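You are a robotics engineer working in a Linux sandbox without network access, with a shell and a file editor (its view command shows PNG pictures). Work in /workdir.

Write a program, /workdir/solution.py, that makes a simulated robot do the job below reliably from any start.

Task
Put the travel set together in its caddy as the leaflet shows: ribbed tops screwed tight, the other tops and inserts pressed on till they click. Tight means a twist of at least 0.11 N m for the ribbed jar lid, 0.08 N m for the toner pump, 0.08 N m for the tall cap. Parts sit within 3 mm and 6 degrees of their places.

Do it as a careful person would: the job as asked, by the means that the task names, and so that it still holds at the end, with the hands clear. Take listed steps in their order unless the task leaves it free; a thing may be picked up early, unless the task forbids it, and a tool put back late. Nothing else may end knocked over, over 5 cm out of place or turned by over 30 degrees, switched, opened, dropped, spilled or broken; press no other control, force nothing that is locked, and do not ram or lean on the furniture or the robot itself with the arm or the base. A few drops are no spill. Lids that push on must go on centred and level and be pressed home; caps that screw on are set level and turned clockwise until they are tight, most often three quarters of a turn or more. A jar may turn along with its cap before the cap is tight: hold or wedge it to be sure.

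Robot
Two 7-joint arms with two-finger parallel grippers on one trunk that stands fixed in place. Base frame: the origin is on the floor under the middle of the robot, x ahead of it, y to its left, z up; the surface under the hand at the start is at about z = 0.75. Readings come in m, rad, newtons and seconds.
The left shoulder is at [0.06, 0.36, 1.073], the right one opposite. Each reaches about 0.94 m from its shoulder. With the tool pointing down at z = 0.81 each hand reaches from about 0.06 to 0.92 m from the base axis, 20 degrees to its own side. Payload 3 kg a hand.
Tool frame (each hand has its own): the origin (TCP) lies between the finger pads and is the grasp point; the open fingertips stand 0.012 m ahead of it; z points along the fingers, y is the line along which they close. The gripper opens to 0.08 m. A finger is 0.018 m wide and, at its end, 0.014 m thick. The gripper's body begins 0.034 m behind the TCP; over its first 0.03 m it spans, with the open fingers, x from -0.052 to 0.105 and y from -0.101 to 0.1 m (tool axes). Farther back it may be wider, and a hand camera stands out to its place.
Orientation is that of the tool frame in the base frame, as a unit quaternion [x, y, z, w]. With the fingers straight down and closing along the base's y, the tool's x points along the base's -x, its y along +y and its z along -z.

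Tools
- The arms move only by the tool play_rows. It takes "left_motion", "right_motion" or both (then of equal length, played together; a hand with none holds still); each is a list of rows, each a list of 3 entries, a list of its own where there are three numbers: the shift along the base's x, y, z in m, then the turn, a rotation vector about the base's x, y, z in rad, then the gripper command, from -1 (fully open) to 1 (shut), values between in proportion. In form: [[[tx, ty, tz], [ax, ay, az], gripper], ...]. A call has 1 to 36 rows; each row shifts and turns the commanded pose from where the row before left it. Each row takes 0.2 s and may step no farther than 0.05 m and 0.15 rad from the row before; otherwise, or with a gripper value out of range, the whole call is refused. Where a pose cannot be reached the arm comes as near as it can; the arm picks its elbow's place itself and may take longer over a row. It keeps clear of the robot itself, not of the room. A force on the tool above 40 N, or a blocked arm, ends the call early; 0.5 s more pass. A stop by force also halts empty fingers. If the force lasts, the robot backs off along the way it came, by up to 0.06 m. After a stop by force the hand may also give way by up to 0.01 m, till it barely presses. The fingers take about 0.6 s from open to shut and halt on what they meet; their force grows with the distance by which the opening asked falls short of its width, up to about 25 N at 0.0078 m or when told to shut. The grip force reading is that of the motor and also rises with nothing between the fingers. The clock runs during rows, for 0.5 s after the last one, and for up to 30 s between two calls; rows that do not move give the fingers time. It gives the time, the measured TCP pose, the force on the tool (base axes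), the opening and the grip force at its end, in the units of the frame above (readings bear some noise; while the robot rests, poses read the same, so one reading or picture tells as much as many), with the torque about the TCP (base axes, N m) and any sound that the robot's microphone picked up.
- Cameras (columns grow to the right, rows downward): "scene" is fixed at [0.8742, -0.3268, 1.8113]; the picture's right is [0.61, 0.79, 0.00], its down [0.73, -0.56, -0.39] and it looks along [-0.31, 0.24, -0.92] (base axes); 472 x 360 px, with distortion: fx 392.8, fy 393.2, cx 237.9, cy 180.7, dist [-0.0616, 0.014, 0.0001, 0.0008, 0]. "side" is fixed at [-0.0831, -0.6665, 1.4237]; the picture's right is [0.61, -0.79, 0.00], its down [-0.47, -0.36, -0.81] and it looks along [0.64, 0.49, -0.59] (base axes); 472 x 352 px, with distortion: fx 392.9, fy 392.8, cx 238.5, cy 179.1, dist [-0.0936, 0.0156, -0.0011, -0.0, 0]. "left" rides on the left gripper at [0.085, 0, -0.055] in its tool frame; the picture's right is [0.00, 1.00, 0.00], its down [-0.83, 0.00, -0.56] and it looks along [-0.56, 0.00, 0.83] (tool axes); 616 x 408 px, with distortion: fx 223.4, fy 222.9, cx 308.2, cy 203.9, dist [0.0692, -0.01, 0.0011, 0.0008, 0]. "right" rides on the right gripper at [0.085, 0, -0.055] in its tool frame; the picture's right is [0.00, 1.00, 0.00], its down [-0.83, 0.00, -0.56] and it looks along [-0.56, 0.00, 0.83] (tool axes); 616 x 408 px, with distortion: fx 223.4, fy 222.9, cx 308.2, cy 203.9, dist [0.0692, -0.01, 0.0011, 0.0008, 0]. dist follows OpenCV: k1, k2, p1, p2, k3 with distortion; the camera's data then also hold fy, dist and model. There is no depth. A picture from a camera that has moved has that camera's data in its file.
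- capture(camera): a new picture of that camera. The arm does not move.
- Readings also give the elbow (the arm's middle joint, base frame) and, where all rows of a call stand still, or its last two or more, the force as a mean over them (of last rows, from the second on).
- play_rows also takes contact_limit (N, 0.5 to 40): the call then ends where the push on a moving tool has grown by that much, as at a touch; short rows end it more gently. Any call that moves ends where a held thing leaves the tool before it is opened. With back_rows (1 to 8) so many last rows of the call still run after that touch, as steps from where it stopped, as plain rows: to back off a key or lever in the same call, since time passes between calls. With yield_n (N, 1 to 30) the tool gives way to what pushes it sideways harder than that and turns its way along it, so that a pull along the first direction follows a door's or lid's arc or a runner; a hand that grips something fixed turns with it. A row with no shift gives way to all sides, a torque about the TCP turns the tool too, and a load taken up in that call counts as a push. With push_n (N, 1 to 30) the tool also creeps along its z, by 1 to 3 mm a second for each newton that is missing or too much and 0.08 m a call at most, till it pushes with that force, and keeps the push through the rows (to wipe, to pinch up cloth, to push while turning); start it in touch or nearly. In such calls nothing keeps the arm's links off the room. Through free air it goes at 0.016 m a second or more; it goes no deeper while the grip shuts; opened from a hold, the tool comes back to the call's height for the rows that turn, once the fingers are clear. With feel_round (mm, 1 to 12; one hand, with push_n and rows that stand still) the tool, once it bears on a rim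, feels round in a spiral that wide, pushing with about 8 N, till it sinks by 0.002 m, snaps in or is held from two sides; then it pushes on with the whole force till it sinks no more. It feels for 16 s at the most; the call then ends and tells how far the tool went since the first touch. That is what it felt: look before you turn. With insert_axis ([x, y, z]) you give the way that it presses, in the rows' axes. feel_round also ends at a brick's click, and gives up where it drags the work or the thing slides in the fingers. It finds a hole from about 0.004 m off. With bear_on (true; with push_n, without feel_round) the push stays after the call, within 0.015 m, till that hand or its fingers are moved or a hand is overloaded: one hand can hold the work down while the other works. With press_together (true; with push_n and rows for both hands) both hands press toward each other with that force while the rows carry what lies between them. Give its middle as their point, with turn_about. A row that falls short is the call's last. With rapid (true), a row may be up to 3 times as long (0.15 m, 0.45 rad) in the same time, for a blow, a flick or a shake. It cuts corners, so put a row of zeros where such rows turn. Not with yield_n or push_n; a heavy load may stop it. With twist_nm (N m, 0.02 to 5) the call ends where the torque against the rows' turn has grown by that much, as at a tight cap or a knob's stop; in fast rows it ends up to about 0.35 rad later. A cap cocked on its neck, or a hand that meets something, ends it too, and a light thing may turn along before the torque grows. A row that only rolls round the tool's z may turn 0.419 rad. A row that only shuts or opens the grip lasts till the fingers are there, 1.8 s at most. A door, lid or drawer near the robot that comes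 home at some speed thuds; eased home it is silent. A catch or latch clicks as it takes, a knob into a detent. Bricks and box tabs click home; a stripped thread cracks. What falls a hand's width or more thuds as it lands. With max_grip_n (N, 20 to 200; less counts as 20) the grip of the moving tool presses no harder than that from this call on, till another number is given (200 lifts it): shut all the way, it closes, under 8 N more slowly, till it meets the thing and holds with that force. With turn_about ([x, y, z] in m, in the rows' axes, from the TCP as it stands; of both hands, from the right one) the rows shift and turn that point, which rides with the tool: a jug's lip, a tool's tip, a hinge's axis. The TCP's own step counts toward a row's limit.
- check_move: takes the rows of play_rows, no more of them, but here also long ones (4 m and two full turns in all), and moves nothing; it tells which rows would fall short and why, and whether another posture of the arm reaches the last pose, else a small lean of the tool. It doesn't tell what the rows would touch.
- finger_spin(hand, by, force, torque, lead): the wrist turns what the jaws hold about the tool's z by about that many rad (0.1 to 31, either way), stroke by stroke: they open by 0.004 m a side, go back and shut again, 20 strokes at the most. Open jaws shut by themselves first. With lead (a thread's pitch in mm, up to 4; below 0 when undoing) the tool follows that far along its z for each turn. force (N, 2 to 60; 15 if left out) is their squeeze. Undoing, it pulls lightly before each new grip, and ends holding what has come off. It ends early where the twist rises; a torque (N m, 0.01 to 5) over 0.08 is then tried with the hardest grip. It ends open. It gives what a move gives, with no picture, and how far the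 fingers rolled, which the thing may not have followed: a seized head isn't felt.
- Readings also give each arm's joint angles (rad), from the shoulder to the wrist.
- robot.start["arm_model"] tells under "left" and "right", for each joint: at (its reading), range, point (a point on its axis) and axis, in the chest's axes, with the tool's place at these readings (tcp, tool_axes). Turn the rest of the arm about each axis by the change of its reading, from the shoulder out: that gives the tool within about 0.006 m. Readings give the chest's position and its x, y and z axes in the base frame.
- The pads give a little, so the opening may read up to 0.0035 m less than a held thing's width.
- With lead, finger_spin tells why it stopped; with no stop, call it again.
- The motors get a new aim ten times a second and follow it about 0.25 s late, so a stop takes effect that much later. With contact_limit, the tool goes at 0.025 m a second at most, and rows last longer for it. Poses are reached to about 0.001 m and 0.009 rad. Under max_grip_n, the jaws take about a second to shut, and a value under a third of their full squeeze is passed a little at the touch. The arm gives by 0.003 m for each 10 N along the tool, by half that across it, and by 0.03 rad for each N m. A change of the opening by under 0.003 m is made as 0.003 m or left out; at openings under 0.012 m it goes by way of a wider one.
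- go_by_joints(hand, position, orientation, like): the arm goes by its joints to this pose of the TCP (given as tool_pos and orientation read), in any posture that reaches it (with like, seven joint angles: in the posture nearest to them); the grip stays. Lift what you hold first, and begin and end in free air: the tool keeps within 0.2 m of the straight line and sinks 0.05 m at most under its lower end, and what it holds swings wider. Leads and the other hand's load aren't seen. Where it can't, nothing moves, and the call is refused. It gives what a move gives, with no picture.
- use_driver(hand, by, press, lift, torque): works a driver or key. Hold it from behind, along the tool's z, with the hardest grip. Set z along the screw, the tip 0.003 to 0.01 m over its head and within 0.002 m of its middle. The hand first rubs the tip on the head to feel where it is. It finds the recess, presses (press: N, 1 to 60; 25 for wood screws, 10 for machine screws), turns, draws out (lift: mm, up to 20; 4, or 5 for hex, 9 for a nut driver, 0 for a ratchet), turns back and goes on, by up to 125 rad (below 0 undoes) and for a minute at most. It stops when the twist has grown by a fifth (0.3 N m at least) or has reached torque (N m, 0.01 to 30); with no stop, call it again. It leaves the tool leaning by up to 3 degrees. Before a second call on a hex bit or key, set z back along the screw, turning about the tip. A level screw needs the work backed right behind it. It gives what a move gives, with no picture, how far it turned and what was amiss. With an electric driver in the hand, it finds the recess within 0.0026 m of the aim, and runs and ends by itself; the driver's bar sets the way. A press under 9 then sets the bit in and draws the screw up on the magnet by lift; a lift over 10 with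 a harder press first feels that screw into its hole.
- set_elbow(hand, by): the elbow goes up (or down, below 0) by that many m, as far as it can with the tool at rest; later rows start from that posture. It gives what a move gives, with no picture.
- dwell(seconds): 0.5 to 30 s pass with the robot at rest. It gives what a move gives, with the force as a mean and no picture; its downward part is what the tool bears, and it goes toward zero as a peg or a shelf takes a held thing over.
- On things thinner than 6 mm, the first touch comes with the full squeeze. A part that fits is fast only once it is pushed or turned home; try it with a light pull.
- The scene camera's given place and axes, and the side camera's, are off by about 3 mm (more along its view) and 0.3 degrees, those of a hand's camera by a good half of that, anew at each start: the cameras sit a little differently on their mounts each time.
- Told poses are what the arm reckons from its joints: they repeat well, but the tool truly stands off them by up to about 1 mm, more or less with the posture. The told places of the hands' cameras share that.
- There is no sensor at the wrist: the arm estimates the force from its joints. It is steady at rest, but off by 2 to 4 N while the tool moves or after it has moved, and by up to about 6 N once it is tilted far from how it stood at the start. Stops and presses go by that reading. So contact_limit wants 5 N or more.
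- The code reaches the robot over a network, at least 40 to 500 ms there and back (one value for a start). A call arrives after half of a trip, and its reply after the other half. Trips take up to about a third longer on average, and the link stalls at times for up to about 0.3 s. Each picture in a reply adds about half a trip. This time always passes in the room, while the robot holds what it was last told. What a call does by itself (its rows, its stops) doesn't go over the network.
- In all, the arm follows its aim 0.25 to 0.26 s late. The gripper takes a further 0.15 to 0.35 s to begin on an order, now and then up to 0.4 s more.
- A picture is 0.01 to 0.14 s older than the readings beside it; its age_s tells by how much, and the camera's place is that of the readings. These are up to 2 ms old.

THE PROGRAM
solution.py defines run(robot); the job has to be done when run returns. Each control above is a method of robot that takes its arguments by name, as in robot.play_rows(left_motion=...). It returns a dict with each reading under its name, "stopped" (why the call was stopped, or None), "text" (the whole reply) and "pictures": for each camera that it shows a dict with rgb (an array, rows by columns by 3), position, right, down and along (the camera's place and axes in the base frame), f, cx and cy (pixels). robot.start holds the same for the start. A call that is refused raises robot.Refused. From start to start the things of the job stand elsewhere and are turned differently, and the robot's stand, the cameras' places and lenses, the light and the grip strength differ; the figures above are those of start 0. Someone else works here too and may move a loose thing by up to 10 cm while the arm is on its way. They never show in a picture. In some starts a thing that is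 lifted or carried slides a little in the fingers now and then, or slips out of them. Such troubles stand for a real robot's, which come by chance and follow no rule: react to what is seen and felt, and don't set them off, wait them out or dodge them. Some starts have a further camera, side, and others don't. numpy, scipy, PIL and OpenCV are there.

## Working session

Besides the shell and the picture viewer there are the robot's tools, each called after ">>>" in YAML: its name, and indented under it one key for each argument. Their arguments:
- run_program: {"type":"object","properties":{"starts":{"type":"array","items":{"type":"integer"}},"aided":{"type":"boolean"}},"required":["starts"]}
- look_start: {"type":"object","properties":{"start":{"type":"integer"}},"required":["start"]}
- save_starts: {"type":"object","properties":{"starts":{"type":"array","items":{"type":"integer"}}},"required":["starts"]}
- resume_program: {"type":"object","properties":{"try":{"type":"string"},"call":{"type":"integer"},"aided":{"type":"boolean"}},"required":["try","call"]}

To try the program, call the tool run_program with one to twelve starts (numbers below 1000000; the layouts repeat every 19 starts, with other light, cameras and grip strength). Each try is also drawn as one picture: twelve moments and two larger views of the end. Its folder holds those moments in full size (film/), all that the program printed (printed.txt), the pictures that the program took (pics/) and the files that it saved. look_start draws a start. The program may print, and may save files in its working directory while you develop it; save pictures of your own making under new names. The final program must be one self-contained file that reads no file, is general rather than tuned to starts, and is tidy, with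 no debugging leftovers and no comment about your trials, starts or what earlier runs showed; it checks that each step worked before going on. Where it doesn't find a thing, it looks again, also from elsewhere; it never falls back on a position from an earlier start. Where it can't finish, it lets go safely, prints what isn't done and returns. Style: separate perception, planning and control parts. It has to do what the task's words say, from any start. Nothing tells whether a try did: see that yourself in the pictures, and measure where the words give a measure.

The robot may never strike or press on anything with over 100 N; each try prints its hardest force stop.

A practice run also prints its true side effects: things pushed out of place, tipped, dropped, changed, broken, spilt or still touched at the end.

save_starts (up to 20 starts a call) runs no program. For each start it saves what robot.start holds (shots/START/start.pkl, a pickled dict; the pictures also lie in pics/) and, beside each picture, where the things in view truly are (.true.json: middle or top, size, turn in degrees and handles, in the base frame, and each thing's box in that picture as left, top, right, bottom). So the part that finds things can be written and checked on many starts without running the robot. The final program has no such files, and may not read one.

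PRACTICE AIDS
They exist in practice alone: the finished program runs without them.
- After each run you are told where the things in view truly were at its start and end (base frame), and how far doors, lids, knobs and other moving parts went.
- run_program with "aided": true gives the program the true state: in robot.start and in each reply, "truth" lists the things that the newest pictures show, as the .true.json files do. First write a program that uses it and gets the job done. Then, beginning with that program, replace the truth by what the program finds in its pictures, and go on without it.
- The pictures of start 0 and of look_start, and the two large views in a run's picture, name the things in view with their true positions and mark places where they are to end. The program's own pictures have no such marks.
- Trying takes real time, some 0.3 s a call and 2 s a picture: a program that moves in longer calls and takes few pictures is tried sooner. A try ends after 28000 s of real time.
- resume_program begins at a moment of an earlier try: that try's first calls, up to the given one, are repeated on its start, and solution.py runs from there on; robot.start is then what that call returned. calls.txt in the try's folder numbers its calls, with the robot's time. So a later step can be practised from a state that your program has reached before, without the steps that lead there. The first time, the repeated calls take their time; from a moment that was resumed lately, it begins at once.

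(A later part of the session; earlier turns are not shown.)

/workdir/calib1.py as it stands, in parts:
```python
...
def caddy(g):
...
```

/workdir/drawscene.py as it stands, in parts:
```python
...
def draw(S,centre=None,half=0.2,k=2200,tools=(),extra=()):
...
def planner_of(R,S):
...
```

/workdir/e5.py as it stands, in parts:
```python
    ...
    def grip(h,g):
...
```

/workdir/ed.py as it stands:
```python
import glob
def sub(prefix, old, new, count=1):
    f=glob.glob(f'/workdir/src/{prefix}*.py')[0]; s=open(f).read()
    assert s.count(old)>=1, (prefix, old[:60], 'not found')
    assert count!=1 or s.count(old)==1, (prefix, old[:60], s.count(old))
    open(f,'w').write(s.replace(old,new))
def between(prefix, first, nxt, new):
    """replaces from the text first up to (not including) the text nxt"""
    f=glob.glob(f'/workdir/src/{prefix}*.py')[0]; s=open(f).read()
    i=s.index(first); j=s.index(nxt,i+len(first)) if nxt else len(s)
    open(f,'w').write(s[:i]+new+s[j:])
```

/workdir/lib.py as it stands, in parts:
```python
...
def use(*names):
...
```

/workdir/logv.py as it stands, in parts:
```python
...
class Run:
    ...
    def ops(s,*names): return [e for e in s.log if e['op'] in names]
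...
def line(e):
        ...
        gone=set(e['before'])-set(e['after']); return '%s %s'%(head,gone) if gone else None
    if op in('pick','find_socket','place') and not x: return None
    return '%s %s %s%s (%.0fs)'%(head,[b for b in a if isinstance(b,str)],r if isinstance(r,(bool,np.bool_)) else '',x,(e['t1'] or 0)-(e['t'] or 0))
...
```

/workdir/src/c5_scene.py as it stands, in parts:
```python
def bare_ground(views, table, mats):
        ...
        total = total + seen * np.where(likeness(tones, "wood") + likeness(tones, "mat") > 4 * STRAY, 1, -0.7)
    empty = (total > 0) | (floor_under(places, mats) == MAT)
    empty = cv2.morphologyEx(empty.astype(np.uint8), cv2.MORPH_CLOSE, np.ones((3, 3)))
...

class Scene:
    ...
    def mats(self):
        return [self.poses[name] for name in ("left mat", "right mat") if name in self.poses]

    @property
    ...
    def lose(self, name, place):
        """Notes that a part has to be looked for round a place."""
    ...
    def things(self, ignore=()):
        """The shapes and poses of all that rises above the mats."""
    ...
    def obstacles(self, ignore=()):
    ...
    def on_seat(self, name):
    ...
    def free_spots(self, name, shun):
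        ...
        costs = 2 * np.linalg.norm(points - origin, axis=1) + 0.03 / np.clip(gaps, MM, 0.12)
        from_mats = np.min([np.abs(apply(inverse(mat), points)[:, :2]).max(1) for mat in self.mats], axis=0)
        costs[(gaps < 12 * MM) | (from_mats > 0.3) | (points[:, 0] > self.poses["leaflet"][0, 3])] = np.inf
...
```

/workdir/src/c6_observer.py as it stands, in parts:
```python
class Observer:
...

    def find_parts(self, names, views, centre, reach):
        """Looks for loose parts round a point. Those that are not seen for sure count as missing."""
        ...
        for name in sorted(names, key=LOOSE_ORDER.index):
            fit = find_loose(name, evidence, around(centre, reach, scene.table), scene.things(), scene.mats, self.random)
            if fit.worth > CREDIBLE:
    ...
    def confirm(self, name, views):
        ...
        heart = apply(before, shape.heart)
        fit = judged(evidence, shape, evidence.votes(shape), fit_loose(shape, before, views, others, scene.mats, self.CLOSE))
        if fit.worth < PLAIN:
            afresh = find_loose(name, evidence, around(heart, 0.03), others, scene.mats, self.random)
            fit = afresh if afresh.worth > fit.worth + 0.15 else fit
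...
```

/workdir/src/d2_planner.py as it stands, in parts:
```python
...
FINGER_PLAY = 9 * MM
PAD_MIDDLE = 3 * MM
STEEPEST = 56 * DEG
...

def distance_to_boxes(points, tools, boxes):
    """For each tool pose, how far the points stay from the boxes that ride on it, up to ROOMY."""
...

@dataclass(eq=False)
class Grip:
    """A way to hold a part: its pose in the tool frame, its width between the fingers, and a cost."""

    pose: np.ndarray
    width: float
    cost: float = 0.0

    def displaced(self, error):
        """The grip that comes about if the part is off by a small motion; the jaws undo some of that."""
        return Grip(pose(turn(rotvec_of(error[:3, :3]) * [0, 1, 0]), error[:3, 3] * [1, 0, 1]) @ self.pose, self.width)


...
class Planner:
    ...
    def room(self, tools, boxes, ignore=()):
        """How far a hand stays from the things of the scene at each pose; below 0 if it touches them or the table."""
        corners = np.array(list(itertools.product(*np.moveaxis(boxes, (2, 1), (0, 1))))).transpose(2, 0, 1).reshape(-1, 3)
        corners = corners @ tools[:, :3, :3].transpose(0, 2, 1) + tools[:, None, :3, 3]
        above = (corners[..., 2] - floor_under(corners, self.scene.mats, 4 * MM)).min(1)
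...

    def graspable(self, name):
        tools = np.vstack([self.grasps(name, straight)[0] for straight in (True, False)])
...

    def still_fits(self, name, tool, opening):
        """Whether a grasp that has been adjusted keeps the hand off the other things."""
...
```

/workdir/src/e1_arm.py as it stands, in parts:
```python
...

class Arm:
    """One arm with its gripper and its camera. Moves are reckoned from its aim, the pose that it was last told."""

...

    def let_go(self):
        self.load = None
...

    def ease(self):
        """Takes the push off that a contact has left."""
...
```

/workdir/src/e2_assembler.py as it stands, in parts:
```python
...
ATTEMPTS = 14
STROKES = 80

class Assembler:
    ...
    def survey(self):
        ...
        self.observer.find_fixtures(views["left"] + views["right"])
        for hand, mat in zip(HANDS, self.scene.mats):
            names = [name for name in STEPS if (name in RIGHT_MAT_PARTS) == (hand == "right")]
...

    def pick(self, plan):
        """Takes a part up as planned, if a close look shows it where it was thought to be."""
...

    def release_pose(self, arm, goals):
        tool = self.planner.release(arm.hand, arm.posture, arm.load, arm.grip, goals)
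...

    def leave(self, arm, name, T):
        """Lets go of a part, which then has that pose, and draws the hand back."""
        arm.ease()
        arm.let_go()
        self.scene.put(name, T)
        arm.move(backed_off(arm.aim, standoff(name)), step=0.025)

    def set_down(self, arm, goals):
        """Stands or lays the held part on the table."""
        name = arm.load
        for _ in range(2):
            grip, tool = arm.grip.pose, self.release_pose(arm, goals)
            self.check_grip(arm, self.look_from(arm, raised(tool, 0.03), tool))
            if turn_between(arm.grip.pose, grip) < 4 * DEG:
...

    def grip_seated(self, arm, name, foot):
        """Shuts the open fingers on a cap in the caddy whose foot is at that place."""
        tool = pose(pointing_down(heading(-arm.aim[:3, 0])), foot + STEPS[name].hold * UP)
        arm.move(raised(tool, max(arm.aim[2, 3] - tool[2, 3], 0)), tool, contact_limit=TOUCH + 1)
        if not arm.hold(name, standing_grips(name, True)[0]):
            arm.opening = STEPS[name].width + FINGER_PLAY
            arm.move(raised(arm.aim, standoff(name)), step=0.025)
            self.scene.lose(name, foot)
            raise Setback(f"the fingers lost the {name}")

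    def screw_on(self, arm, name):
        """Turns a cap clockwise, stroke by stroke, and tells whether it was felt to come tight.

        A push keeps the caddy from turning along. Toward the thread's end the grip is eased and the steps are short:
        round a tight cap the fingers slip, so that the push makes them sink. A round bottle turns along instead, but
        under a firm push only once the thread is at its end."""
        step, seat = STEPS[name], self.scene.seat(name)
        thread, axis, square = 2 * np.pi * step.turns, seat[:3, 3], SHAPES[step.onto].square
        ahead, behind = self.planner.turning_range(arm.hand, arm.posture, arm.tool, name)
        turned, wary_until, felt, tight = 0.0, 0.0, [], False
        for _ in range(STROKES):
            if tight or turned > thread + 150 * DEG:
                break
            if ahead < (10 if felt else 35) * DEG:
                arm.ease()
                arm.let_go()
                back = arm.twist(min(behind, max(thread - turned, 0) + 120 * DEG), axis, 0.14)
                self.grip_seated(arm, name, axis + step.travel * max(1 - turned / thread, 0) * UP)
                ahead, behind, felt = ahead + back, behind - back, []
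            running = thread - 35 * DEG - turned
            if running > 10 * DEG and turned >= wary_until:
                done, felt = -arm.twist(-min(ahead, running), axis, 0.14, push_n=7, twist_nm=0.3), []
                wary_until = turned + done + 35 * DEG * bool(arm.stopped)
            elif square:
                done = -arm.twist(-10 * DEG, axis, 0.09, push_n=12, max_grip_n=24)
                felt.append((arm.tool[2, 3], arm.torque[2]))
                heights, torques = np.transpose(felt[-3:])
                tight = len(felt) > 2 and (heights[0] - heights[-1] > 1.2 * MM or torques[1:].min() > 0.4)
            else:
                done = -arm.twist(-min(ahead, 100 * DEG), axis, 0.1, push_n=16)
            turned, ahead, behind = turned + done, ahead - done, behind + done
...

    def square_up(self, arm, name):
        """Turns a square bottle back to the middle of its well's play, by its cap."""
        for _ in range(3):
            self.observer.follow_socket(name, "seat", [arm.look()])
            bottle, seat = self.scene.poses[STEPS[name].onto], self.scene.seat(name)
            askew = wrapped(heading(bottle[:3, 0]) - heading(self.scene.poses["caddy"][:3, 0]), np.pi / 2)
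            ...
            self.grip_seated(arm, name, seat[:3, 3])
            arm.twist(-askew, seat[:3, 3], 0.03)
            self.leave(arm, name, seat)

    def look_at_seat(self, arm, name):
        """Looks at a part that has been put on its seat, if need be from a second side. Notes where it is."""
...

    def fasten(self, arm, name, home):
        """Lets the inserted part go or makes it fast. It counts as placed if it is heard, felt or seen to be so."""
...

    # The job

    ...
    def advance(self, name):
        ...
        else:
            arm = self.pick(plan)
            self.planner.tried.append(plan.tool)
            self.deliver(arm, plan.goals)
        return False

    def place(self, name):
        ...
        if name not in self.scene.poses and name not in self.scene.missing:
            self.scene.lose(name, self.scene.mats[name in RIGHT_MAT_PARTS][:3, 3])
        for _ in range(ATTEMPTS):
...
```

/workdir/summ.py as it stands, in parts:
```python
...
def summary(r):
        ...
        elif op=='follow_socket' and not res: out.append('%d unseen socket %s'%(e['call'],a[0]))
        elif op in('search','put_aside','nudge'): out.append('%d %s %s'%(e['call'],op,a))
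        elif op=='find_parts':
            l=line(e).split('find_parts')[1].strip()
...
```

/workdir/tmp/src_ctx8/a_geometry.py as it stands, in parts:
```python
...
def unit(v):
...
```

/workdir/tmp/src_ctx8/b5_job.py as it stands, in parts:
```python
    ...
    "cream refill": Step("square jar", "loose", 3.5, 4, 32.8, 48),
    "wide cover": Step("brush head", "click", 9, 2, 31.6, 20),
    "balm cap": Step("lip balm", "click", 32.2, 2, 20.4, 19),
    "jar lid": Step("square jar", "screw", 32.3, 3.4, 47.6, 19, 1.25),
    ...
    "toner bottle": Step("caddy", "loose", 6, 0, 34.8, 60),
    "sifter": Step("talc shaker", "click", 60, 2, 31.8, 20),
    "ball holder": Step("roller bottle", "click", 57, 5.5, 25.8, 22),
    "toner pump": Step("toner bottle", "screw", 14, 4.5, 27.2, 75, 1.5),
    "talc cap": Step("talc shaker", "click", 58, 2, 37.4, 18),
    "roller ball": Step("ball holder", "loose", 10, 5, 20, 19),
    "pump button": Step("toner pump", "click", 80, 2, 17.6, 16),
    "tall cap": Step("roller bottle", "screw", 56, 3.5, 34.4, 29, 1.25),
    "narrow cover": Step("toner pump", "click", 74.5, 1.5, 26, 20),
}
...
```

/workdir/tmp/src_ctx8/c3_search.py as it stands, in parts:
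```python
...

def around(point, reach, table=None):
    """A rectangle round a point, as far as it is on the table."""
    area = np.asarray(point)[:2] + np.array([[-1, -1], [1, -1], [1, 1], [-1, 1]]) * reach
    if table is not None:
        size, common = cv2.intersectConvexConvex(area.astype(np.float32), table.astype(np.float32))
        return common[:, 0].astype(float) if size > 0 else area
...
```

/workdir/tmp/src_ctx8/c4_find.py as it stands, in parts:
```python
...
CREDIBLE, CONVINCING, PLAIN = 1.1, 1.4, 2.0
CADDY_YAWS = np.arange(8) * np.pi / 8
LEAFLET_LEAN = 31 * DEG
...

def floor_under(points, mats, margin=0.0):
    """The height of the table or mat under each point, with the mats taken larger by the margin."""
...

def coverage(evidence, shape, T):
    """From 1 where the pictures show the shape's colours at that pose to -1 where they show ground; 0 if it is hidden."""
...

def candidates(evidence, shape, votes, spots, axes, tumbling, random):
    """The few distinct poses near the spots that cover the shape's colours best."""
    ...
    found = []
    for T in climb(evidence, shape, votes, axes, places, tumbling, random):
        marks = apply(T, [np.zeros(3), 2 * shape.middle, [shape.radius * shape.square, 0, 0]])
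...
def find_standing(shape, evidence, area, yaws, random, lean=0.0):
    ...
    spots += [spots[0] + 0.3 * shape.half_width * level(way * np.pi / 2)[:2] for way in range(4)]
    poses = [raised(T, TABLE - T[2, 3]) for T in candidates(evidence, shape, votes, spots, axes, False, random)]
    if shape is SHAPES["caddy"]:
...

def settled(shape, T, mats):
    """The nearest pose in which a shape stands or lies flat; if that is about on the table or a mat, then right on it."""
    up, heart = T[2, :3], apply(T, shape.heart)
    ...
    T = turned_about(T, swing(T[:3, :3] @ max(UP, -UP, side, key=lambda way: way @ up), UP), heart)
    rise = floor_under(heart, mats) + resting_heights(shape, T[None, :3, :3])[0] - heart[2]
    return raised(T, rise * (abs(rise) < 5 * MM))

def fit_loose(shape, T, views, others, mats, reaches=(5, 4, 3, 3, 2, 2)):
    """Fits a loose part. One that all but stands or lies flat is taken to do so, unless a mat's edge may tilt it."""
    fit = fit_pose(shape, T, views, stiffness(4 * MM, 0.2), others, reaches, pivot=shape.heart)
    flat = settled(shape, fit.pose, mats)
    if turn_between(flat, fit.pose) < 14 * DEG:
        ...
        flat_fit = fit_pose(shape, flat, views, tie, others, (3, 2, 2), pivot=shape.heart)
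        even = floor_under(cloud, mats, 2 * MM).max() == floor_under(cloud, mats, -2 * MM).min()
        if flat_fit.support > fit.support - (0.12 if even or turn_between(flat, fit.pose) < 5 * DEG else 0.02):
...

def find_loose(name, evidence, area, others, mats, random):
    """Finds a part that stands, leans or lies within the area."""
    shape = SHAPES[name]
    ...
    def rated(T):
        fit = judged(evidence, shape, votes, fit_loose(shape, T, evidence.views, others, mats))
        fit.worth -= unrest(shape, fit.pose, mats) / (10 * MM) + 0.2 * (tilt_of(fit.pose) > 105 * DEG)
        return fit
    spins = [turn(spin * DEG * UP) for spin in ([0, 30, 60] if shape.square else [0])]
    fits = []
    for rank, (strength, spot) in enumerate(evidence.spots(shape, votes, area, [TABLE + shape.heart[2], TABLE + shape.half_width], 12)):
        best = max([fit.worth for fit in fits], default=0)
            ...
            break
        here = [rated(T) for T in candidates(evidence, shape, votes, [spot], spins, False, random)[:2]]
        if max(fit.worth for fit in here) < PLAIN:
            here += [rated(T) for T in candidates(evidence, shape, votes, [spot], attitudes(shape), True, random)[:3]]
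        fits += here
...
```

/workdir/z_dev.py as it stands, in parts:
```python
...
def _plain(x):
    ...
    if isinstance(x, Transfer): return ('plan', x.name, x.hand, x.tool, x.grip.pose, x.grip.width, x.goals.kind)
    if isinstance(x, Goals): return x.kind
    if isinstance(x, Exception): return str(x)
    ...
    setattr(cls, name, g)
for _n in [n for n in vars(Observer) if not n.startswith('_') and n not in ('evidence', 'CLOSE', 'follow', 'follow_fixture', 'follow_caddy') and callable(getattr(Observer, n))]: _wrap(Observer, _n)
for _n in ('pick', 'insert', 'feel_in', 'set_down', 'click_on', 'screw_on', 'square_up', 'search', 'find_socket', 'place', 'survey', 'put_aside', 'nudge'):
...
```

View /workdir/tmp/a.png

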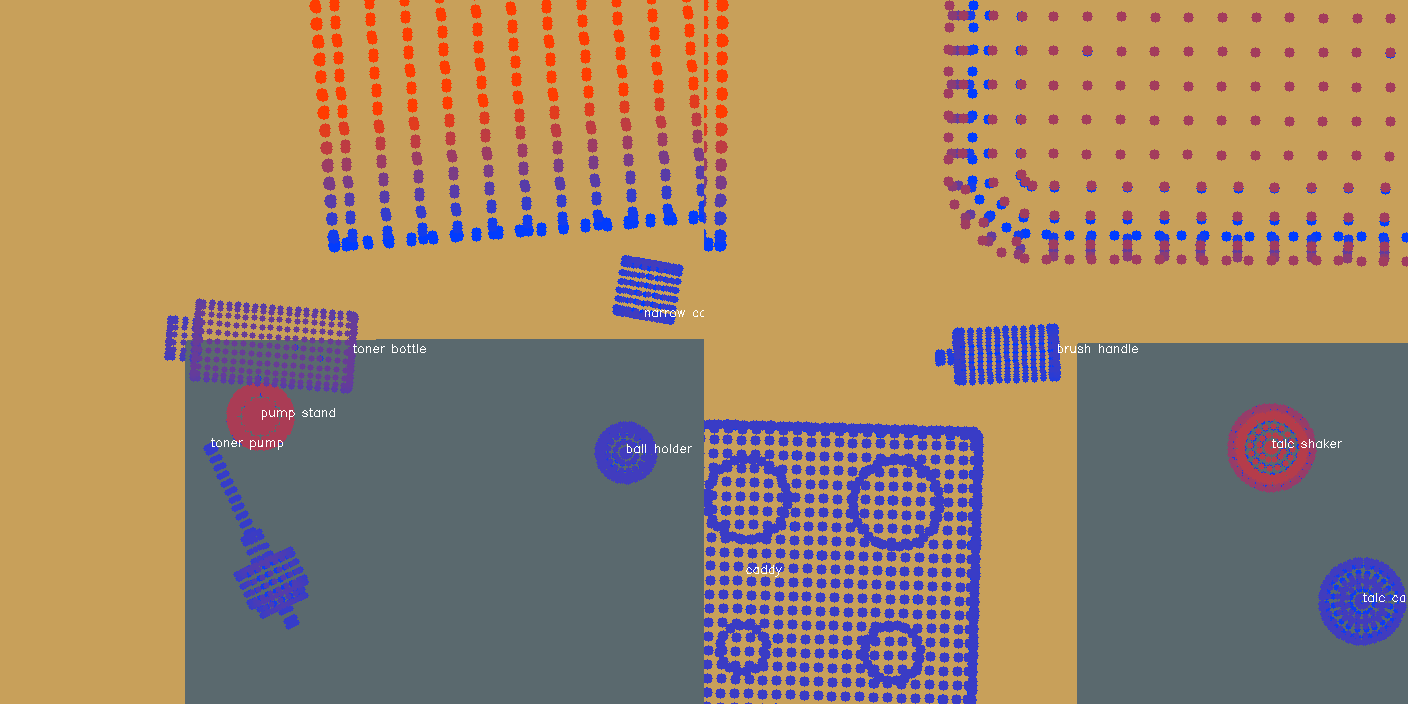

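```bash
cd /workdir && sed -n 125,180p src/c3_search.py; sed -n 95,186p src/b1_shapes.py; grep -n "floor_under\|\.mats" src/*.py | wc -l
```

```text
    def score(self, shape, votes, R, hearts, swell=1.0):
        """For poses given by axes and hearts: the votes summed over the outline's area, and that area in sight.

        Both are means over the views, in units of the shape's mean outline area."""
        points, normals, areas, coats = shape.sparse_skin
        turns = R.transpose(0, 2, 1)
        points, normals = hearts[:, None] + swell * (points - shape.heart) @ turns, normals @ turns
        total, seen = 0, 0
        for k, vote in enumerate(votes):
            u, v, visible, sight = self.lookup(k, points)
            weights = np.maximum(np.einsum("npi,npi->np", normals, sight), 0) * visible * areas
            total, seen = total + (weights * vote[coats, v, u]).sum(1), seen + weights.sum(1)
        scale = 4 * swell ** 2 / areas.sum() / len(votes)
        return total * scale, seen * scale

    def spots(self, shape, votes, area, heights, count):
        """How strongly and where the shape's colours gather within the area (a convex polygon), the best first."""
        cell = max(4 * MM, shape.half_width / 12)
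        grid, within = raster(area, cell, 2 * shape.half_width)
        size = 2 * int(0.7 * shape.half_width / cell) + 1
        best = np.full(grid.shape[:2], -1.0)
        for height in heights:
            total, seen = 0, 0
            for k, vote in enumerate(votes):
                u, v, visible, _ = self.lookup(k, np.dstack([grid, np.full(grid.shape[:2], height)]))
                total, seen = total + vote[:, v, u].max(0) * visible, seen + visible
            mean = total / (seen + 0.25 * len(votes))
            best = np.maximum(best, cv2.blur(mean, (size, size)) - np.maximum(cv2.blur(mean, (3 * size, 3 * size)) + 0.2, 0))
        found, best = [], np.where(within, best, -2)
        while not found or (len(found) < count and best.max() > max(found[0][0] - 0.7, -0.4)):
            peak = np.unravel_index(best.argmax(), best.shape)
            found.append((best[peak], grid[peak]))
            best[np.linalg.norm(grid - grid[peak], axis=2) < 1.5 * shape.half_width] = -2
        return found


def resting_heights(shape, R):
    """How high the shape's heart is above its lowest point, for each of the axes R."""
    return -(R[:, 2] @ (shape.cloud - shape.heart).T).min(1)


def climb(evidence, shape, votes, R, places, tumbling, random):
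    """Improves poses by trial and error, keeping ever fewer of them. Each rests on the table or a mat."""
    places = np.c_[places, np.full(len(places), (TABLE + MAT) / 2)]
    twists = [0.25, 0.25, 0.35] if tumbling else [0, 0, 0.15]
    for keep, trials, reach in ((60, 6, 1.0), (16, 12, 1.0), (10, 14, 0.7), (6, 16, 0.5), (5, 20, 0.3), (4, 20, 0.2), (4, 20, 0.1)):
        n = min(keep, len(R))
        noise = random.normal(size=(n, trials, 6)) * reach * (np.arange(trials) > 0)[:, None]
        R = turn((noise[..., 3:] * twists).reshape(-1, 3)) @ np.repeat(R[:n], trials, 0)
        places = (places[:n, None] + noise[..., :3] * [0.3 * shape.half_width, 0.3 * shape.half_width, 4 * MM]).reshape(-1, 3)
        places[:, 2] = np.clip(places[:, 2], TABLE, MAT)
        scores = evidence.score(shape, votes, R, places + np.outer(resting_heights(shape, R), UP))[0].reshape(n, trials)
        chosen = (np.arange(n) * trials + scores.argmax(1))[np.argsort(-scores.max(1))]
        R, places = R[chosen], places[chosen]
    hearts = places + np.outer(resting_heights(shape, R), UP)
    return [pose(axes, heart - axes @ shape.heart) for axes, heart in zip(R, hearts)]
        rows = []
        for a, b, (out, up), length in zip(self.profile[:-1], self.profile[1:], self.normals, self.lengths):
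            if out < 0.1 or self.hollow:
                continue
            count = max(1, int(round(length / spacing)))
            line = a + np.outer((np.arange(count) + 0.5) / count, b - a)
            for side in (-1, 1):
                base, way = self.centre, None
                for _ in range(3 if self.core.any() else 1):
                    sight = eye[:2] - base
                    cosine = (out * a[0] - up * (eye[2] - a[1])) / (out * np.hypot(*sight) + 1e-9)
                    way = level(heading(sight) + side * np.arccos(cosine))[:2] if abs(cosine) < 1 else None
                    if way is None:
                        break
                    base = self.centre + self.core * np.sign(way)
                if way is not None:
                    rows.append(np.c_[base + line[:, :1] * way, line[:, 1],
                                      np.tile([*(-up * way), out, *(out * way), up], (count, 1))])
        return rows


class Shape:
    """A body made of lathes. Its paint lists materials, each with the height in mm up to which it reaches."""

    def __init__(self, *lathes, paint, spacing=2.5 * MM):
        self.lathes, self.paint, self.spacing = lathes, paint, spacing
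        self.solids = [lathe for lathe in lathes if not lathe.hollow]
        self.height = max(lathe.profile[:, 1].max() for lathe in self.solids)
        self.half_width = max(lathe.radius + lathe.core.max() for lathe in self.solids)
        self.radius = max(lathe.radius + np.linalg.norm(lathe.core) for lathe in self.solids)
        self.square = self.solids[0].core.any()
        self.bore = self.solids[0].profile[1, 0] * (self.solids[0].profile[0, 1] > 0)
        self.middle = np.array([0, 0, self.height / 2])
        self.reach = np.hypot(self.radius, self.height / 2)
        self.rims = np.vstack([lathe.rims(spacing) for lathe in lathes])
        self.points, self.normals, self.areas, self.coats = self.skin(1.6 * spacing)
        self.heart = self.areas @ self.points / self.areas.sum()
        self.cloud = np.vstack([self.rims[self.rims[:, 12] > 0, :3], self.points])

    def skin(self, spacing):
        """Points on the outside, with their normals, the areas that they stand for and their places in the paint."""
        filled = [lathe.filled() for lathe in self.solids]
        points, normals, areas = map(np.concatenate, zip(*(lathe.surface(spacing) for lathe in filled)))
        outer = np.min([lathe.distance(points + 0.8 * MM * normals) for lathe in filled], axis=0) > 0.3 * MM
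        coats = np.searchsorted([top for _, top in self.paint[:-1]], points[outer, 2] / MM)
        return points[outer], normals[outer], areas[outer], coats

    @cached_property
    def sparse_skin(self):
        return self.skin(np.sqrt(self.areas.sum() / (150 if self.reach < 0.1 else 500)))

    @cached_property
    def sparse_cloud(self):
        """Points on the outside, close enough together for no finger to fit between them."""
        cell = 4 * MM if self.reach < 0.1 else 9 * MM
        return self.cloud[np.unique(np.round(self.cloud / cell), axis=0, return_index=True)[1]]

    def width(self, height, within):
        """The greatest width near a height."""
        return 2 * self.cloud[np.abs(self.cloud[:, 2] - height) < within, 1].max(initial=0)

    def distance(self, points):
        return np.min([lathe.distance(points) for lathe in self.solids], axis=0)

    def hides(self, points, eye, margin=-0.2 * MM, step=1.0 * MM, skip=0.8 * MM):
        """Which points the body hides from the eye (all in its own frame)."""
        ways = unit(eye - points)
        along = ((self.middle - points) * ways).sum(1)
        spare = (self.reach + 2 * MM) ** 2 - ((self.middle - points) ** 2).sum(1) + along ** 2
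        half = np.sqrt(np.maximum(spare, 0))
        near = np.flatnonzero((spare > 0) & (along + half > skip))
        hidden = np.zeros(len(points), bool)
        if len(near):
            first = np.maximum(along - half, skip)[near, None]
            fractions = np.linspace(0, 1, int(np.clip(1.5 * self.reach / step, 8, 40))) ** 1.5
            reach = first + ((along + half)[near, None] - first) * fractions
            hidden[near] = (self.distance(points[near, None] + reach[..., None] * ways[near, None]) < margin).any(1)
        return hidden

    def edges(self, eye):
        """The edges seen from the eye: places, tangents, outward normals, and which are outlines, not creases."""
        place, tangent, before, after = (self.rims[:, i:i + 3] for i in (0, 3, 6, 9))
        sight = eye - place
        faces_before, faces_after = (before * sight).sum(1) > 0, (after * sight).sum(1) > 0
        outline = (faces_before != faces_after) & (self.rims[:, 12] > 0)
        crease = (self.rims[:, 13] > 0) & (self.rims[:, 12] > 0) & faces_before & faces_after
        keep = outline | crease
        rows = np.vstack([np.c_[place, tangent, unit(before + after)][keep]]
                         + [limb for lathe in self.lathes for limb in lathe.limbs(eye, self.spacing)])
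        is_outline = np.r_[outline[keep], np.ones(len(rows) - keep.sum(), bool)]
        seen = ~self.hides(rows[:, :3], eye)
        return rows[seen, :3], rows[seen, 3:6], rows[seen, 6:], is_outline[seen]
17
```

```bash
cd /workdir && cat > tmp/edit2.py <<'EOF'
import sys; sys.path.insert(0,'/workdir')
from ed import *
# ---------------- seats
sub('b5','"click", 9, 2, 31.6, 20)','"click", 3.5, 1.5, 31.6, 20)')
sub('b5','"click", 32.2, 2, 20.4, 19)','"click", 31.6, 1.5, 20.4, 19)')
sub('b5','"click", 60, 2, 31.8, 20)','"click", 59.8, 1, 31.8, 20)')
sub('b5','"click", 58, 2, 37.4, 18)','"click", 59.8, 1.2, 37.4, 18)')
sub('b5','"click", 80, 2, 17.6, 16)','"click", 79.2, 1.2, 17.6, 16)')
sub('b5','"click", 74.5, 1.5, 26, 20)','"click", 73.8, 1.4, 26, 20)')
sub('b5','"click", 57, 5.5, 25.8, 22)','"click", 56.7, 6.2, 25.8, 22)')
# ---------------- floors
between('c4','def floor_under(','def coverage(','''def floor_under(points, slabs, margin=0.0):
    """The height of the table under each point, or of one of the flat things on it, taken larger by the margin."""
    floor = np.full(np.shape(points)[:-1], TABLE)
    for shape, T in slabs:
        (slab, *wells), local = shape.lathes, apply(inverse(T), points)[..., :2]
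        top = np.where((np.abs(local) < slab.core + slab.radius + margin).all(-1), shape.height, 0)
        for well in wells:
            top[np.linalg.norm(np.maximum(np.abs(local - well.centre) - well.core, 0), axis=-1) < well.profile[-1, 0] - margin] = WELL_FLOOR
        floor = np.maximum(floor, TABLE + top)
    return floor


def unrest(shape, T, slabs):
    """How far a pose would have a thing sink into what it rests on, or float above it."""
    cloud = apply(T, shape.cloud)
    sunk = (floor_under(cloud, slabs, -4 * MM) - cloud[:, 2]).max()
    afloat = (cloud[:, 2] - floor_under(cloud, slabs, 4 * MM)).min()
    return max(sunk - 2 * MM, afloat - 2 * MM, 0.0)


''')
sub('c4','def candidates(evidence, shape, votes, spots, axes, tumbling, random):','def candidates(evidence, shape, votes, spots, floors, axes, tumbling, random):')
sub('c4','climb(evidence, shape, votes, axes, places, tumbling, random)','climb(evidence, shape, votes, axes, places, floors, tumbling, random)')
sub('c4','candidates(evidence, shape, votes, spots, axes, False, random)]','candidates(evidence, shape, votes, spots, LOW, axes, False, random)]')
sub('c4','''def settled(shape, T, mats):
    """The nearest pose in which a shape stands or lies flat; if that is about on the table or a mat, then right on it."""''','''def settled(shape, T, slabs):
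    """The nearest pose in which a shape stands or lies flat; if that is about on the floor under it, then right on it."""''')
sub('c4','floor_under(heart, mats)','floor_under(heart, slabs)')
sub('c4','def fit_loose(shape, T, views, others, mats,','def fit_loose(shape, T, views, others, slabs,')
sub('c4','settled(shape, fit.pose, mats)','settled(shape, fit.pose, slabs)')
sub('c4','floor_under(cloud, mats, 2 * MM).max() == floor_under(cloud, mats, -2 * MM).min()','floor_under(cloud, slabs, 2 * MM).max() == floor_under(cloud, slabs, -2 * MM).min()')
sub('c4','''def find_loose(name, evidence, area, others, mats, random):
    """Finds a part that stands, leans or lies within the area."""''','''def find_loose(name, evidence, area, floors, others, slabs, random):
    """Finds a part that stands, leans or lies within the area, on a floor between those two heights."""''')
sub('c4','fit_loose(shape, T, evidence.views, others, mats))','fit_loose(shape, T, evidence.views, others, slabs))')
sub('c4','unrest(shape, fit.pose, mats)','unrest(shape, fit.pose, slabs)')
sub('c4','''    fits = []
    for rank, (strength, spot) in enumerate(evidence.spots(shape, votes, area, [TABLE + shape.heart[2], TABLE + shape.half_width], 12)):''','''    fits, heights = [], floors[0] + np.array([shape.heart[2], shape.half_width])
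    for rank, (strength, spot) in enumerate(evidence.spots(shape, votes, area, heights, 12)):''')
sub('c4','[spot], spins, False','[spot], floors, spins, False')
sub('c4','[spot], attitudes(shape), True','[spot], floors, attitudes(shape), True')
sub('c4','CADDY_YAWS =','LOW, HIGH = (TABLE, MAT), (TABLE + 20 * MM, TABLE + 23 * MM)  # floors: the table or a mat, and the top of the caddy\nCADDY_YAWS =')
sub('c3','''def climb(evidence, shape, votes, R, places, tumbling, random):
    """Improves poses by trial and error, keeping ever fewer of them. Each rests on the table or a mat."""
    places = np.c_[places, np.full(len(places), (TABLE + MAT) / 2)]''','''def climb(evidence, shape, votes, R, places, floors, tumbling, random):
    """Improves poses by trial and error, keeping ever fewer of them. Each rests on a floor between those two heights."""
    places = np.c_[places, np.full(len(places), np.mean(floors))]''')
sub('c3','np.clip(places[:, 2], TABLE, MAT)','np.clip(places[:, 2], *floors)')
sub('c3','''def around(point, reach, table=None):
    """A rectangle round a point, as far as it is on the table."""''','''def around(point, reach, bounds=None):
    """A rectangle round a point, as far as it is within the bounds (a convex polygon)."""''')
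sub('c3','''    if table is not None:
        size, common = cv2.intersectConvexConvex(area.astype(np.float32), table.astype(np.float32))''','''    if bounds is not None:
        size, common = cv2.intersectConvexConvex(area.astype(np.float32), bounds.astype(np.float32))''')
sub('c5','floor_under(places, mats) == MAT','floor_under(places, mats) > TABLE')
sub('c5','''        return [self.poses[name] for name in ("left mat", "right mat") if name in self.poses]
''','''        return [(SHAPES[name], self.poses[name]) for name in ("left mat", "right mat") if name in self.poses]

    @property
    def slabs(self):
        """The flat things on which a part may come to rest."""
        return [*self.mats, (SHAPES["caddy"], self.poses["caddy"])]
''')
sub('c5','for mat in self.mats], axis=0)','for _, mat in self.mats], axis=0)')
sub('c6','''    def find_parts(self''','''    def find_part(self, name, evidence, centre, reach):
        """The best fit for a loose part round a point: on the table, or else on top of the caddy."""
        scene = self.scene
        others, top = scene.things((name,)), apply(scene.poses["caddy"], np.c_[around([0, 0], np.array([0.105, 0.068])), np.zeros(4)])
        fits = [find_loose(name, evidence, around(centre, reach, scene.table), LOW, others, scene.slabs, self.random)]
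        if fits[0].worth < CONVINCING and floor_under(centre, scene.slabs, reach) > HIGH[0]:
            fits.append(find_loose(name, evidence, around(centre, reach, top[:, :2]), HIGH, others, scene.slabs, self.random))
        return max(fits, key=lambda fit: fit.worth)

    def find_parts(self''')
sub('c6','fit = find_loose(name, evidence, around(centre, reach, scene.table), scene.things(), scene.mats, self.random)','fit = self.find_part(name, evidence, centre, reach)')
sub('c6','fit_loose(shape, before, views, others, scene.mats, self.CLOSE)','fit_loose(shape, before, views, others, scene.slabs, self.CLOSE)')
sub('c6','afresh = find_loose(name, evidence, around(heart, 0.03), others, scene.mats, self.random)','afresh = self.find_part(name, evidence, heart, 0.03)')
sub('e2','''        for hand, mat in zip(HANDS, self.scene.mats):''','''        for hand, (_, mat) in zip(HANDS, self.scene.mats):''')
sub('e2','self.scene.mats[name in RIGHT_MAT_PARTS][:3, 3]','self.scene.poses["right mat" if name in RIGHT_MAT_PARTS else "left mat"][:3, 3]')

# ---------------- planner: shoves, openings
sub('d2','''@dataclass
class Route:''','''@dataclass
class Shove:
    """A plan to push a part along with the shut fingers, from a tool pose beside it."""

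    name: str
    hand: str
    tool: np.ndarray
    shift: np.ndarray


@dataclass
class Route:''')
between('d2','    def graspable(','    def still_fits(','''    def best_grasp_cost(self, name):
        tools, _, costs = (np.concatenate(both) for both in zip(self.grasps(name, True), self.grasps(name, False)))
        best = np.argsort(costs)[:150]
        return min((costs[best] + self.strain(hand, tools[best])[0]).min() for hand in HANDS) if len(best) else np.inf

    def free_run(self, name, way):
        """How far a part can slide in a direction until it meets a thing, a mat's edge or the table's."""
        shape, T, slabs = SHAPES[name], self.scene.poses[name], self.scene.slabs
        points, cloud = apply(inverse(T), self.scene.obstacles((name,))), apply(T, shape.sparse_cloud)
        gap = np.minimum(shape.distance(points), 3 * MM).min() - 3 * MM * np.linspace(0.5, 1, 26)
        for run, least in zip(np.arange(26) * 5 * MM, gap):
            inland = cv2.pointPolygonTest(self.scene.table.astype(np.float32), (apply(T, shape.heart) + run * way)[:2].tolist(), True)
            if (shape.distance(points - run * way @ T[:3, :3]).min() < least or inland < shape.reach + 0.02
                    or floor_under(cloud + run * way, slabs).max() > max(floor_under(cloud, slabs).max(), cloud[:, 2].min() + 2 * MM)):
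                return run - 5 * MM
        return run

    def pushers(self, name, way):
        """Tool poses that have the shut fingertips low down just behind a part, with a flat side toward it."""
        shape, T = SHAPES[name], self.scene.poses[name]
        cloud, heart, tips = apply(T, shape.cloud), apply(T, shape.heart), box_corners(gripper_boxes(0)[:2])
        behind = ((heart - cloud) @ way)[np.abs((cloud - heart) @ np.cross(UP, way)) < 12 * MM].max()
        tools = []
        for yaw, lean, roll, higher in itertools.product(range(0, 360, 90), (0, -20, 20, -40, 40), (0, -20, 20), (0, 0.5)):
            R = turn((heading(way) + yaw * DEG) * UP) @ turn([roll * DEG, 0, 0]) @ pointing_down(0, lean * DEG)
            place = heart - (behind + 6 * MM + (tips @ R.T @ way).max()) * way - np.cross(UP, way) * (np.cross(UP, way) @ R @ tips.mean(0))
            floor = max(floor_under(place, self.scene.slabs, 25 * MM), cloud[:, 2].min())
            place[2] = floor + 3 * MM + higher * max(heart[2] - floor, 0) - (tips @ R.T)[:, 2].min()
            tools.append(pose(R, place))
        tools = np.array(tools)
        return tools[(distance_to_boxes(cloud, tools, hull(0, standoff(name))) > 0) & (tools[:, 2, 3] < heart[2] + 18 * MM)]

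    def shove(self, name):
        """The best plan that pushes a part to where it can be grasped, or at least has more room, or None."""
        shape, T, plans = SHAPES[name], self.scene.poses[name], []
        any_way = tilt_of(T) < 30 * DEG and not shape.square
        for angle in range(0, 360, 30 if any_way else 90):
            way = level(heading(T[:3, 0 if tilt_of(T) < 30 * DEG else 2]) + angle * DEG)
            tools, run = self.pushers(name, way), self.free_run(name, way)
            costs = lean_of(tools) ** 2 + 100 * (tools[:, 2, 3] - TABLE) + crowding(self.room(tools, hull(0, standoff(name)), (name,)))
            for length in np.arange(0.02, run + MM, 0.02):
                for part in (length - 4 * MM, length + 6 * MM):
                    costs[self.room(tools + pose(np.zeros((3, 3)), part * way) - pose(np.zeros((3, 3))), hull(0), (name,)) < 0] = np.inf
                tools, costs = tools[np.isfinite(costs)], costs[np.isfinite(costs)]
                if not len(tools):
                    break
                ends, there = np.array([shifted(tool, length * way) for tool in tools]), shifted(T, length * way)
                clearance = shape.distance(apply(inverse(there), self.scene.obstacles((name,)))).min()
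                gain = min(self.supposing({name: there}).best_grasp_cost(name), 30) - 100 * min(clearance, 0.03) + 15 * length
                for hand in HANDS:
                    total = gain + costs + self.strain(hand, tools)[0] + self.strain(hand, ends)[0]
                    if np.isfinite(total.min()):
                        plans.append((total.min(), Shove(name, hand, tools[total.argmin()], (length + 6 * MM) * way)))
        return min(plans, key=lambda plan: plan[0])[1] if plans else None

    def next_move(self, name):
        """The next plan on the way to seating a part. Parts that block it, or that it would shut in, are moved first."""
        seat, place = self.scene.seat(name), self.scene.poses[name][:3, 3]
        seated = self.supposing({name: seat})
        for other in self.scene.loose_near([seat[:3, 3]], name):
            plan = np.isinf(seated.best_grasp_cost(other)) and self.relocation(other, [seat[:3, 3]])
            if plan:
                return plan
        blockers = self.scene.loose_near([place, seat[:3, 3]], name)
        for means, count in itertools.product((Planner.own_move, Planner.shove), range(len(blockers) + 1)):
            plan = means(self.supposing(dict.fromkeys(blockers[:count])), name)
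            if plan and count:
                plan = next(filter(None, (self.relocation(other, [place, seat[:3, 3]]) for other in reversed(blockers[:count]))), None)
            if plan:
                return plan
        return None

    def opening(self, name, tool, width, most=2 * FINGER_PLAY):
        """A finger opening for going round a part: up to so much more than its width, as far as there is room."""
        for opening in np.minimum(width + np.arange(most, FINGER_PLAY + MM, -FINGER_PLAY / 2), 0.08):
            if self.room(tool[None], hull(opening, standoff(name)), (name,))[0] > 2 * MM:
                return opening
        return min(width + FINGER_PLAY, 0.08)

''')
sub('d2','''        corners = np.array(list(itertools.product(*np.moveaxis(boxes, (2, 1), (0, 1))))).transpose(2, 0, 1).reshape(-1, 3)
        corners = corners @ tools''','''        corners = box_corners(boxes) @ tools''')
sub('d2','''def distance_to_boxes(''','''def box_corners(boxes):
    return np.array([corner for box in boxes for corner in itertools.product(*box.T)])


def distance_to_boxes(''')
sub('d2','PAD_MIDDLE = ','WIDE_PLAY = 32 * MM  # opening that far strips off a part that clings to a pad\nPAD_MIDDLE = ')
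# ---------------- arm
between('e1','    def let_go(','    def ease(','''    def let_go(self, opening):
        self.ease()
        self.load = None
        self.set_opening(opening)

    def meets(self, width):
        """Narrows the opening, and tells whether there is a thing of that width between the fingers."""
        self.set_opening(max(width - 8 * MM, 0))
        return self.width > max(width - 4.5 * MM, 2 * MM)

''')
# ---------------- assembler
between('e2','    def pick(','    def release_pose(','''    def approach(self, plan, opening):
        """Brings a hand to a part as planned, if a close look shows the part where it was thought to be.

        Returns the arm and the tool pose, adjusted to what was seen."""
        arm, name, shape = self.use(plan.hand), plan.name, SHAPES[plan.name]
        expected = self.scene.poses[name]
        views = self.inspect(arm, name, plan.tool, backed_off(plan.tool, standoff(name)), apply(expected, shape.heart), opening)
        if not self.observer.confirm(name, views) or self.scene.missing:
            raise Setback(f"the {', '.join(self.scene.missing)} has been moved")
        tool = self.scene.poses[name] @ inverse(expected) @ plan.tool
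        if apart(shape, self.scene.poses[name], expected) > 12 * MM or not self.planner.still_fits(name, tool, opening):
            raise Setback(f"the {name} is not quite where it seemed to be")
        self.planner.tried.append(tool)
        arm.move(backed_off(tool, standoff(name)), tool, contact_limit=TOUCH + 1)
        if np.linalg.norm(arm.tool[:3, 3] - tool[:3, 3]) > 3 * MM:
            arm.move(backed_off(tool, standoff(name)))
            raise Setback(f"the fingers met something on their way to the {name}")
        return arm, tool

    def pick(self, plan):
        """Takes a part up, and returns the arm that holds it."""
        name, opening = plan.name, self.planner.opening(plan.name, plan.tool, plan.grip.width)
        arm, tool = self.approach(plan, opening)
        if not arm.hold(name, plan.grip.displaced(inverse(arm.tool) @ tool)):
            arm.set_opening(opening)
            arm.move(backed_off(tool, standoff(name)))
            raise Setback(f"the fingers did not get hold of the {name}")
        lift = self.planner.lift(name, self.scene.poses[name])
        del self.scene.poses[name]
        arm.move(raised(arm.aim, lift), step=0.015)
        return arm

    def shove(self, plan):
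        """Pushes a part along. It then has to be found anew."""
        arm, tool = self.approach(plan, 0.0)
        arm.move(shifted(tool, plan.shift), step=4 * MM, contact_limit=TOUCH + 3)
        clear = shifted(arm.aim, -4 * MM * unit(plan.shift))
        self.scene.lose(plan.name, apply(self.scene.poses[plan.name], SHAPES[plan.name].heart) + clear[:3, 3] - tool[:3, 3])
        arm.move(clear, backed_off(clear, standoff(plan.name)), step=0.025)

''')
between('e2','    def leave(','    def set_down(','''    def leave(self, arm, name, T):
        """Lets go of a part, which then has that pose, draws the hand back and feels whether it has clung to a pad."""
        width = arm.grip.width
        self.scene.put(name, T)
        for tries_left in (2, 1, 0):
            arm.let_go(self.planner.opening(name, arm.tool, width, WIDE_PLAY))
            start = arm.aim
            arm.move(backed_off(start, standoff(name)), step=0.025)
            if not (tries_left and arm.meets(width)):
                break
            arm.move(start, contact_limit=TOUCH)

''')
between('e2','    def grip_seated(','    def square_up(','''    def grip_seated(self, arm, name, foot):
        """Grips a cap in the caddy whose foot is at that place."""
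        tool, width = pose(pointing_down(heading(-arm.aim[:3, 0])), foot + STEPS[name].hold * UP), STEPS[name].width
        if arm.width < width:
            arm.set_opening(self.planner.opening(name, tool, width))
        arm.move(raised(tool, max(arm.aim[2, 3] - tool[2, 3], 0)), tool, contact_limit=TOUCH + 1)
        if not arm.hold(name, standing_grips(name, True)[0]):
            arm.set_opening(width + FINGER_PLAY)
            arm.move(raised(arm.aim, standoff(name)), step=0.025)
            self.scene.lose(name, foot)
            raise Setback(f"the fingers lost the {name}")

    def regrip(self, arm, name, foot, back):
        """Opens the fingers round a cap, turns them back by an angle and grips it again. Returns the angle reached."""
        arm.let_go(self.planner.opening(name, arm.tool, arm.grip.width, WIDE_PLAY))
        arm.set_opening(arm.grip.width + FINGER_PLAY)
        back = arm.twist(back, foot, 0.14)
        self.grip_seated(arm, name, foot)
        return back

    def screw_on(self, arm, name, run):
        """Turns a cap clockwise, briskly for the run and then in short steps, and tells whether it came tight.

        A push keeps the caddy from turning along, and a round bottle until its thread is at its end."""
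        step, seat = STEPS[name], self.scene.seat(name)
        thread, axis, square = 2 * np.pi * step.turns, seat[:3, 3], SHAPES[step.onto].square
        stride, options = (10 * DEG, dict(push_n=12, max_grip_n=24)) if square else (30 * DEG, dict(push_n=16))
        ahead, behind = self.planner.turning_range(arm.hand, arm.posture, arm.tool, name)
        turned, feel = 0.0, ThreadFeel()
        for _ in range(STROKES):
            if feel.tight or turned > 2 * thread + np.pi:
                break
            if ahead < stride * (1 if feel.height else 2):
                foot = axis + step.travel * max(1 - turned / thread, 0) * UP
                back = self.regrip(arm, name, foot, min(behind, max(run - turned, 0) + 20 * stride))
                ahead, behind, feel.height = ahead + back, behind - back, None
            if turned < run - stride:
                done = -arm.twist(-min(ahead, run - turned), axis, 0.14, push_n=7, twist_nm=0.3)
                run = run * (not arm.stopped)
            else:
                done = -arm.twist(-min(ahead, stride), axis, 0.09, **options)
                feel.note(done, arm.tool[2, 3], arm.torque[2], square)
            turned, ahead, behind = turned + done, ahead - done, behind + done
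        self.leave(arm, name, seat)
        return feel.tight

''')
sub('e1','''class Arm:
''','''class ThreadFeel:
    """Tells from short turning steps under a push when a cap is tight.

    The cap then stops sinking along its thread. If its bottle is wedged, the twist rises until the fingers slip round
    the cap, and slipping fingers sink much faster than the thread would take them."""

    PITCH = 3 * MM

    def __init__(self):
        self.height, self.steps, self.tight = None, [], False

    def note(self, angle, height, torque, wedged):
        if self.height:
            self.steps.append((angle, self.height - height, torque))
        self.height = height
        if len(self.steps) > 1:
            angles, sinks, torques = np.transpose(self.steps[::-1])
            recent = np.searchsorted(np.cumsum(angles), 110 * DEG) + 1
            stalled = recent <= len(angles) and sinks[:recent].sum() < 0.45 * self.PITCH * angles[:recent].sum() / (2 * np.pi)
            self.tight = stalled or wedged and (sinks[:2].sum() > 1.2 * MM or torques[:2].min() > 0.4)


class Arm:
''')
between('e2','    def fasten(','    # The job','''    def screw_home(self, arm, name):
        """Screws a cap on, and once more if it is then seen to stand too high. Tells whether it came tight."""
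        tight = self.screw_on(arm, name, 2 * np.pi * STEPS[name].turns - 35 * DEG)
        self.look_at_seat(arm, name)
        if self.scene.on_socket(name) and not self.scene.on_seat(name):
            self.grip_seated(arm, name, self.scene.poses[name][:3, 3])
            tight = self.screw_on(arm, name, 0)
        return tight and (name in self.scene.missing or self.scene.on_socket(name))

    def fasten(self, arm, name, home):
        """Lets the inserted part go or makes it fast. It counts as placed if it is heard, felt or seen to be so."""
        scene, step = self.scene, STEPS[name]
        if step.fit == "screw":
            sure = self.screw_home(arm, name)
        elif step.fit == "click":
            sure = self.click_on(arm, name, home)
            if not sure:
                self.look_at_seat(arm, name)
        else:
            self.leave(arm, name, scene.seat(name))
            self.look_at_seat(arm, name)
            sure = scene.on_seat(name)
        if not sure:
            if step.fit == "loose" or not scene.on_socket(name):
                raise Setback(f"the {name} is not in its place")
            scene.doubtful.append(name)
        if step.onto != "caddy":
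            scene.put(name, scene.seat(name))
        scene.placed.append(name)
        if step.fit == "screw" and SHAPES[step.onto].square:
            self.square_up(arm, name)

''')
sub('e2','''        for _ in range(3):
            self.observer.follow_socket(name, "seat", [arm.look()])
            bottle, seat''','''        for _ in range(3):
            bottle, seat''')
sub('e2','''            arm.twist(-askew, seat[:3, 3], 0.03)
            self.leave(arm, name, seat)
''','''            arm.twist(-askew, seat[:3, 3], 0.03)
            self.leave(arm, name, seat)
            self.observer.follow_socket(name, "seat", [arm.look()])
''')
sub('e2','''        arm.ease()
        arm.let_go()
        arm.move(start)
''','''        arm.let_go(min(arm.grip.width + FINGER_PLAY, 0.08))
        arm.move(start)
''')
sub('e2','''        else:
            arm = self.pick(plan)
            self.planner.tried.append(plan.tool)
            self.deliver(arm, plan.goals)
''','''        elif isinstance(plan, Shove):
            self.shove(plan)
        else:
            self.deliver(self.pick(plan), plan.goals)
''')
sub('e2','STROKES = 80','STROKES = 140')
EOF
python tmp/edit2.py && sed -i "s/if isinstance(x, Goals): return x.kind/if isinstance(x, Goals): return x.kind\n    if isinstance(x, Shove): return ('plan', x.name, x.hand, x.tool, x.shift, np.linalg.norm(x.shift), 'shove')/; s/'nudge'/'shove', 'leave'/; s/'follow_fixture', 'follow_caddy'/'follow_fixture', 'follow_caddy', 'find_part'/" z_dev.py && sed -i "s/if op in('pick','find_socket','place')/if op in('pick','find_socket','place','leave')/" logv.py && sed -i "s/'put_aside','nudge'/'put_aside'/; s/        elif op=='find_parts':/        elif op=='leave' and e['call1']-e['call']>4: out.append('%d CLING %s'%(e['call'],a[1]))\n        elif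 op=='find_parts':/" summ.py
python - <<'EOF'
from drawscene import *
ims=[]
for r,nm in (('31_3','toner bottle'),('29_13','brush handle')):
    R=Run(r); e=[e for e in R.ops('next_move') if e['args'][0]==nm and e['result'] is None][0]; S=R.scene(e)
    for n in S.poses: S.poses[n]=rigid(S.poses[n])
    P=planner_of(R,S); t=time.time(); p=P.next_move(nm); print(time.time()-t,p and (type(p).__name__,p.name,p.hand,lean_of(p.tool)/DEG,p.tool[:3,3]*1000))
    ims.append(draw(S,S.poses[nm][:3,3],0.2,1750,[(p.tool,0)] if p else (),[(nm,shifted(S.poses[nm],p.shift))] if isinstance(p,Shove) else ()))
cv2.imwrite('tmp/a.png',np.hstack(ims)[...,::-1])
EOF
```

```text
8.63987135887146 ('Shove', 'toner bottle', 'left', np.float64(27.990890717782857), array([606.16, 204.09, 786.22]))
4.713231325149536 ('Shove', 'brush handle', 'left', np.float64(19.999999999999975), array([ 487.83, -186.44,  767.35]))
```

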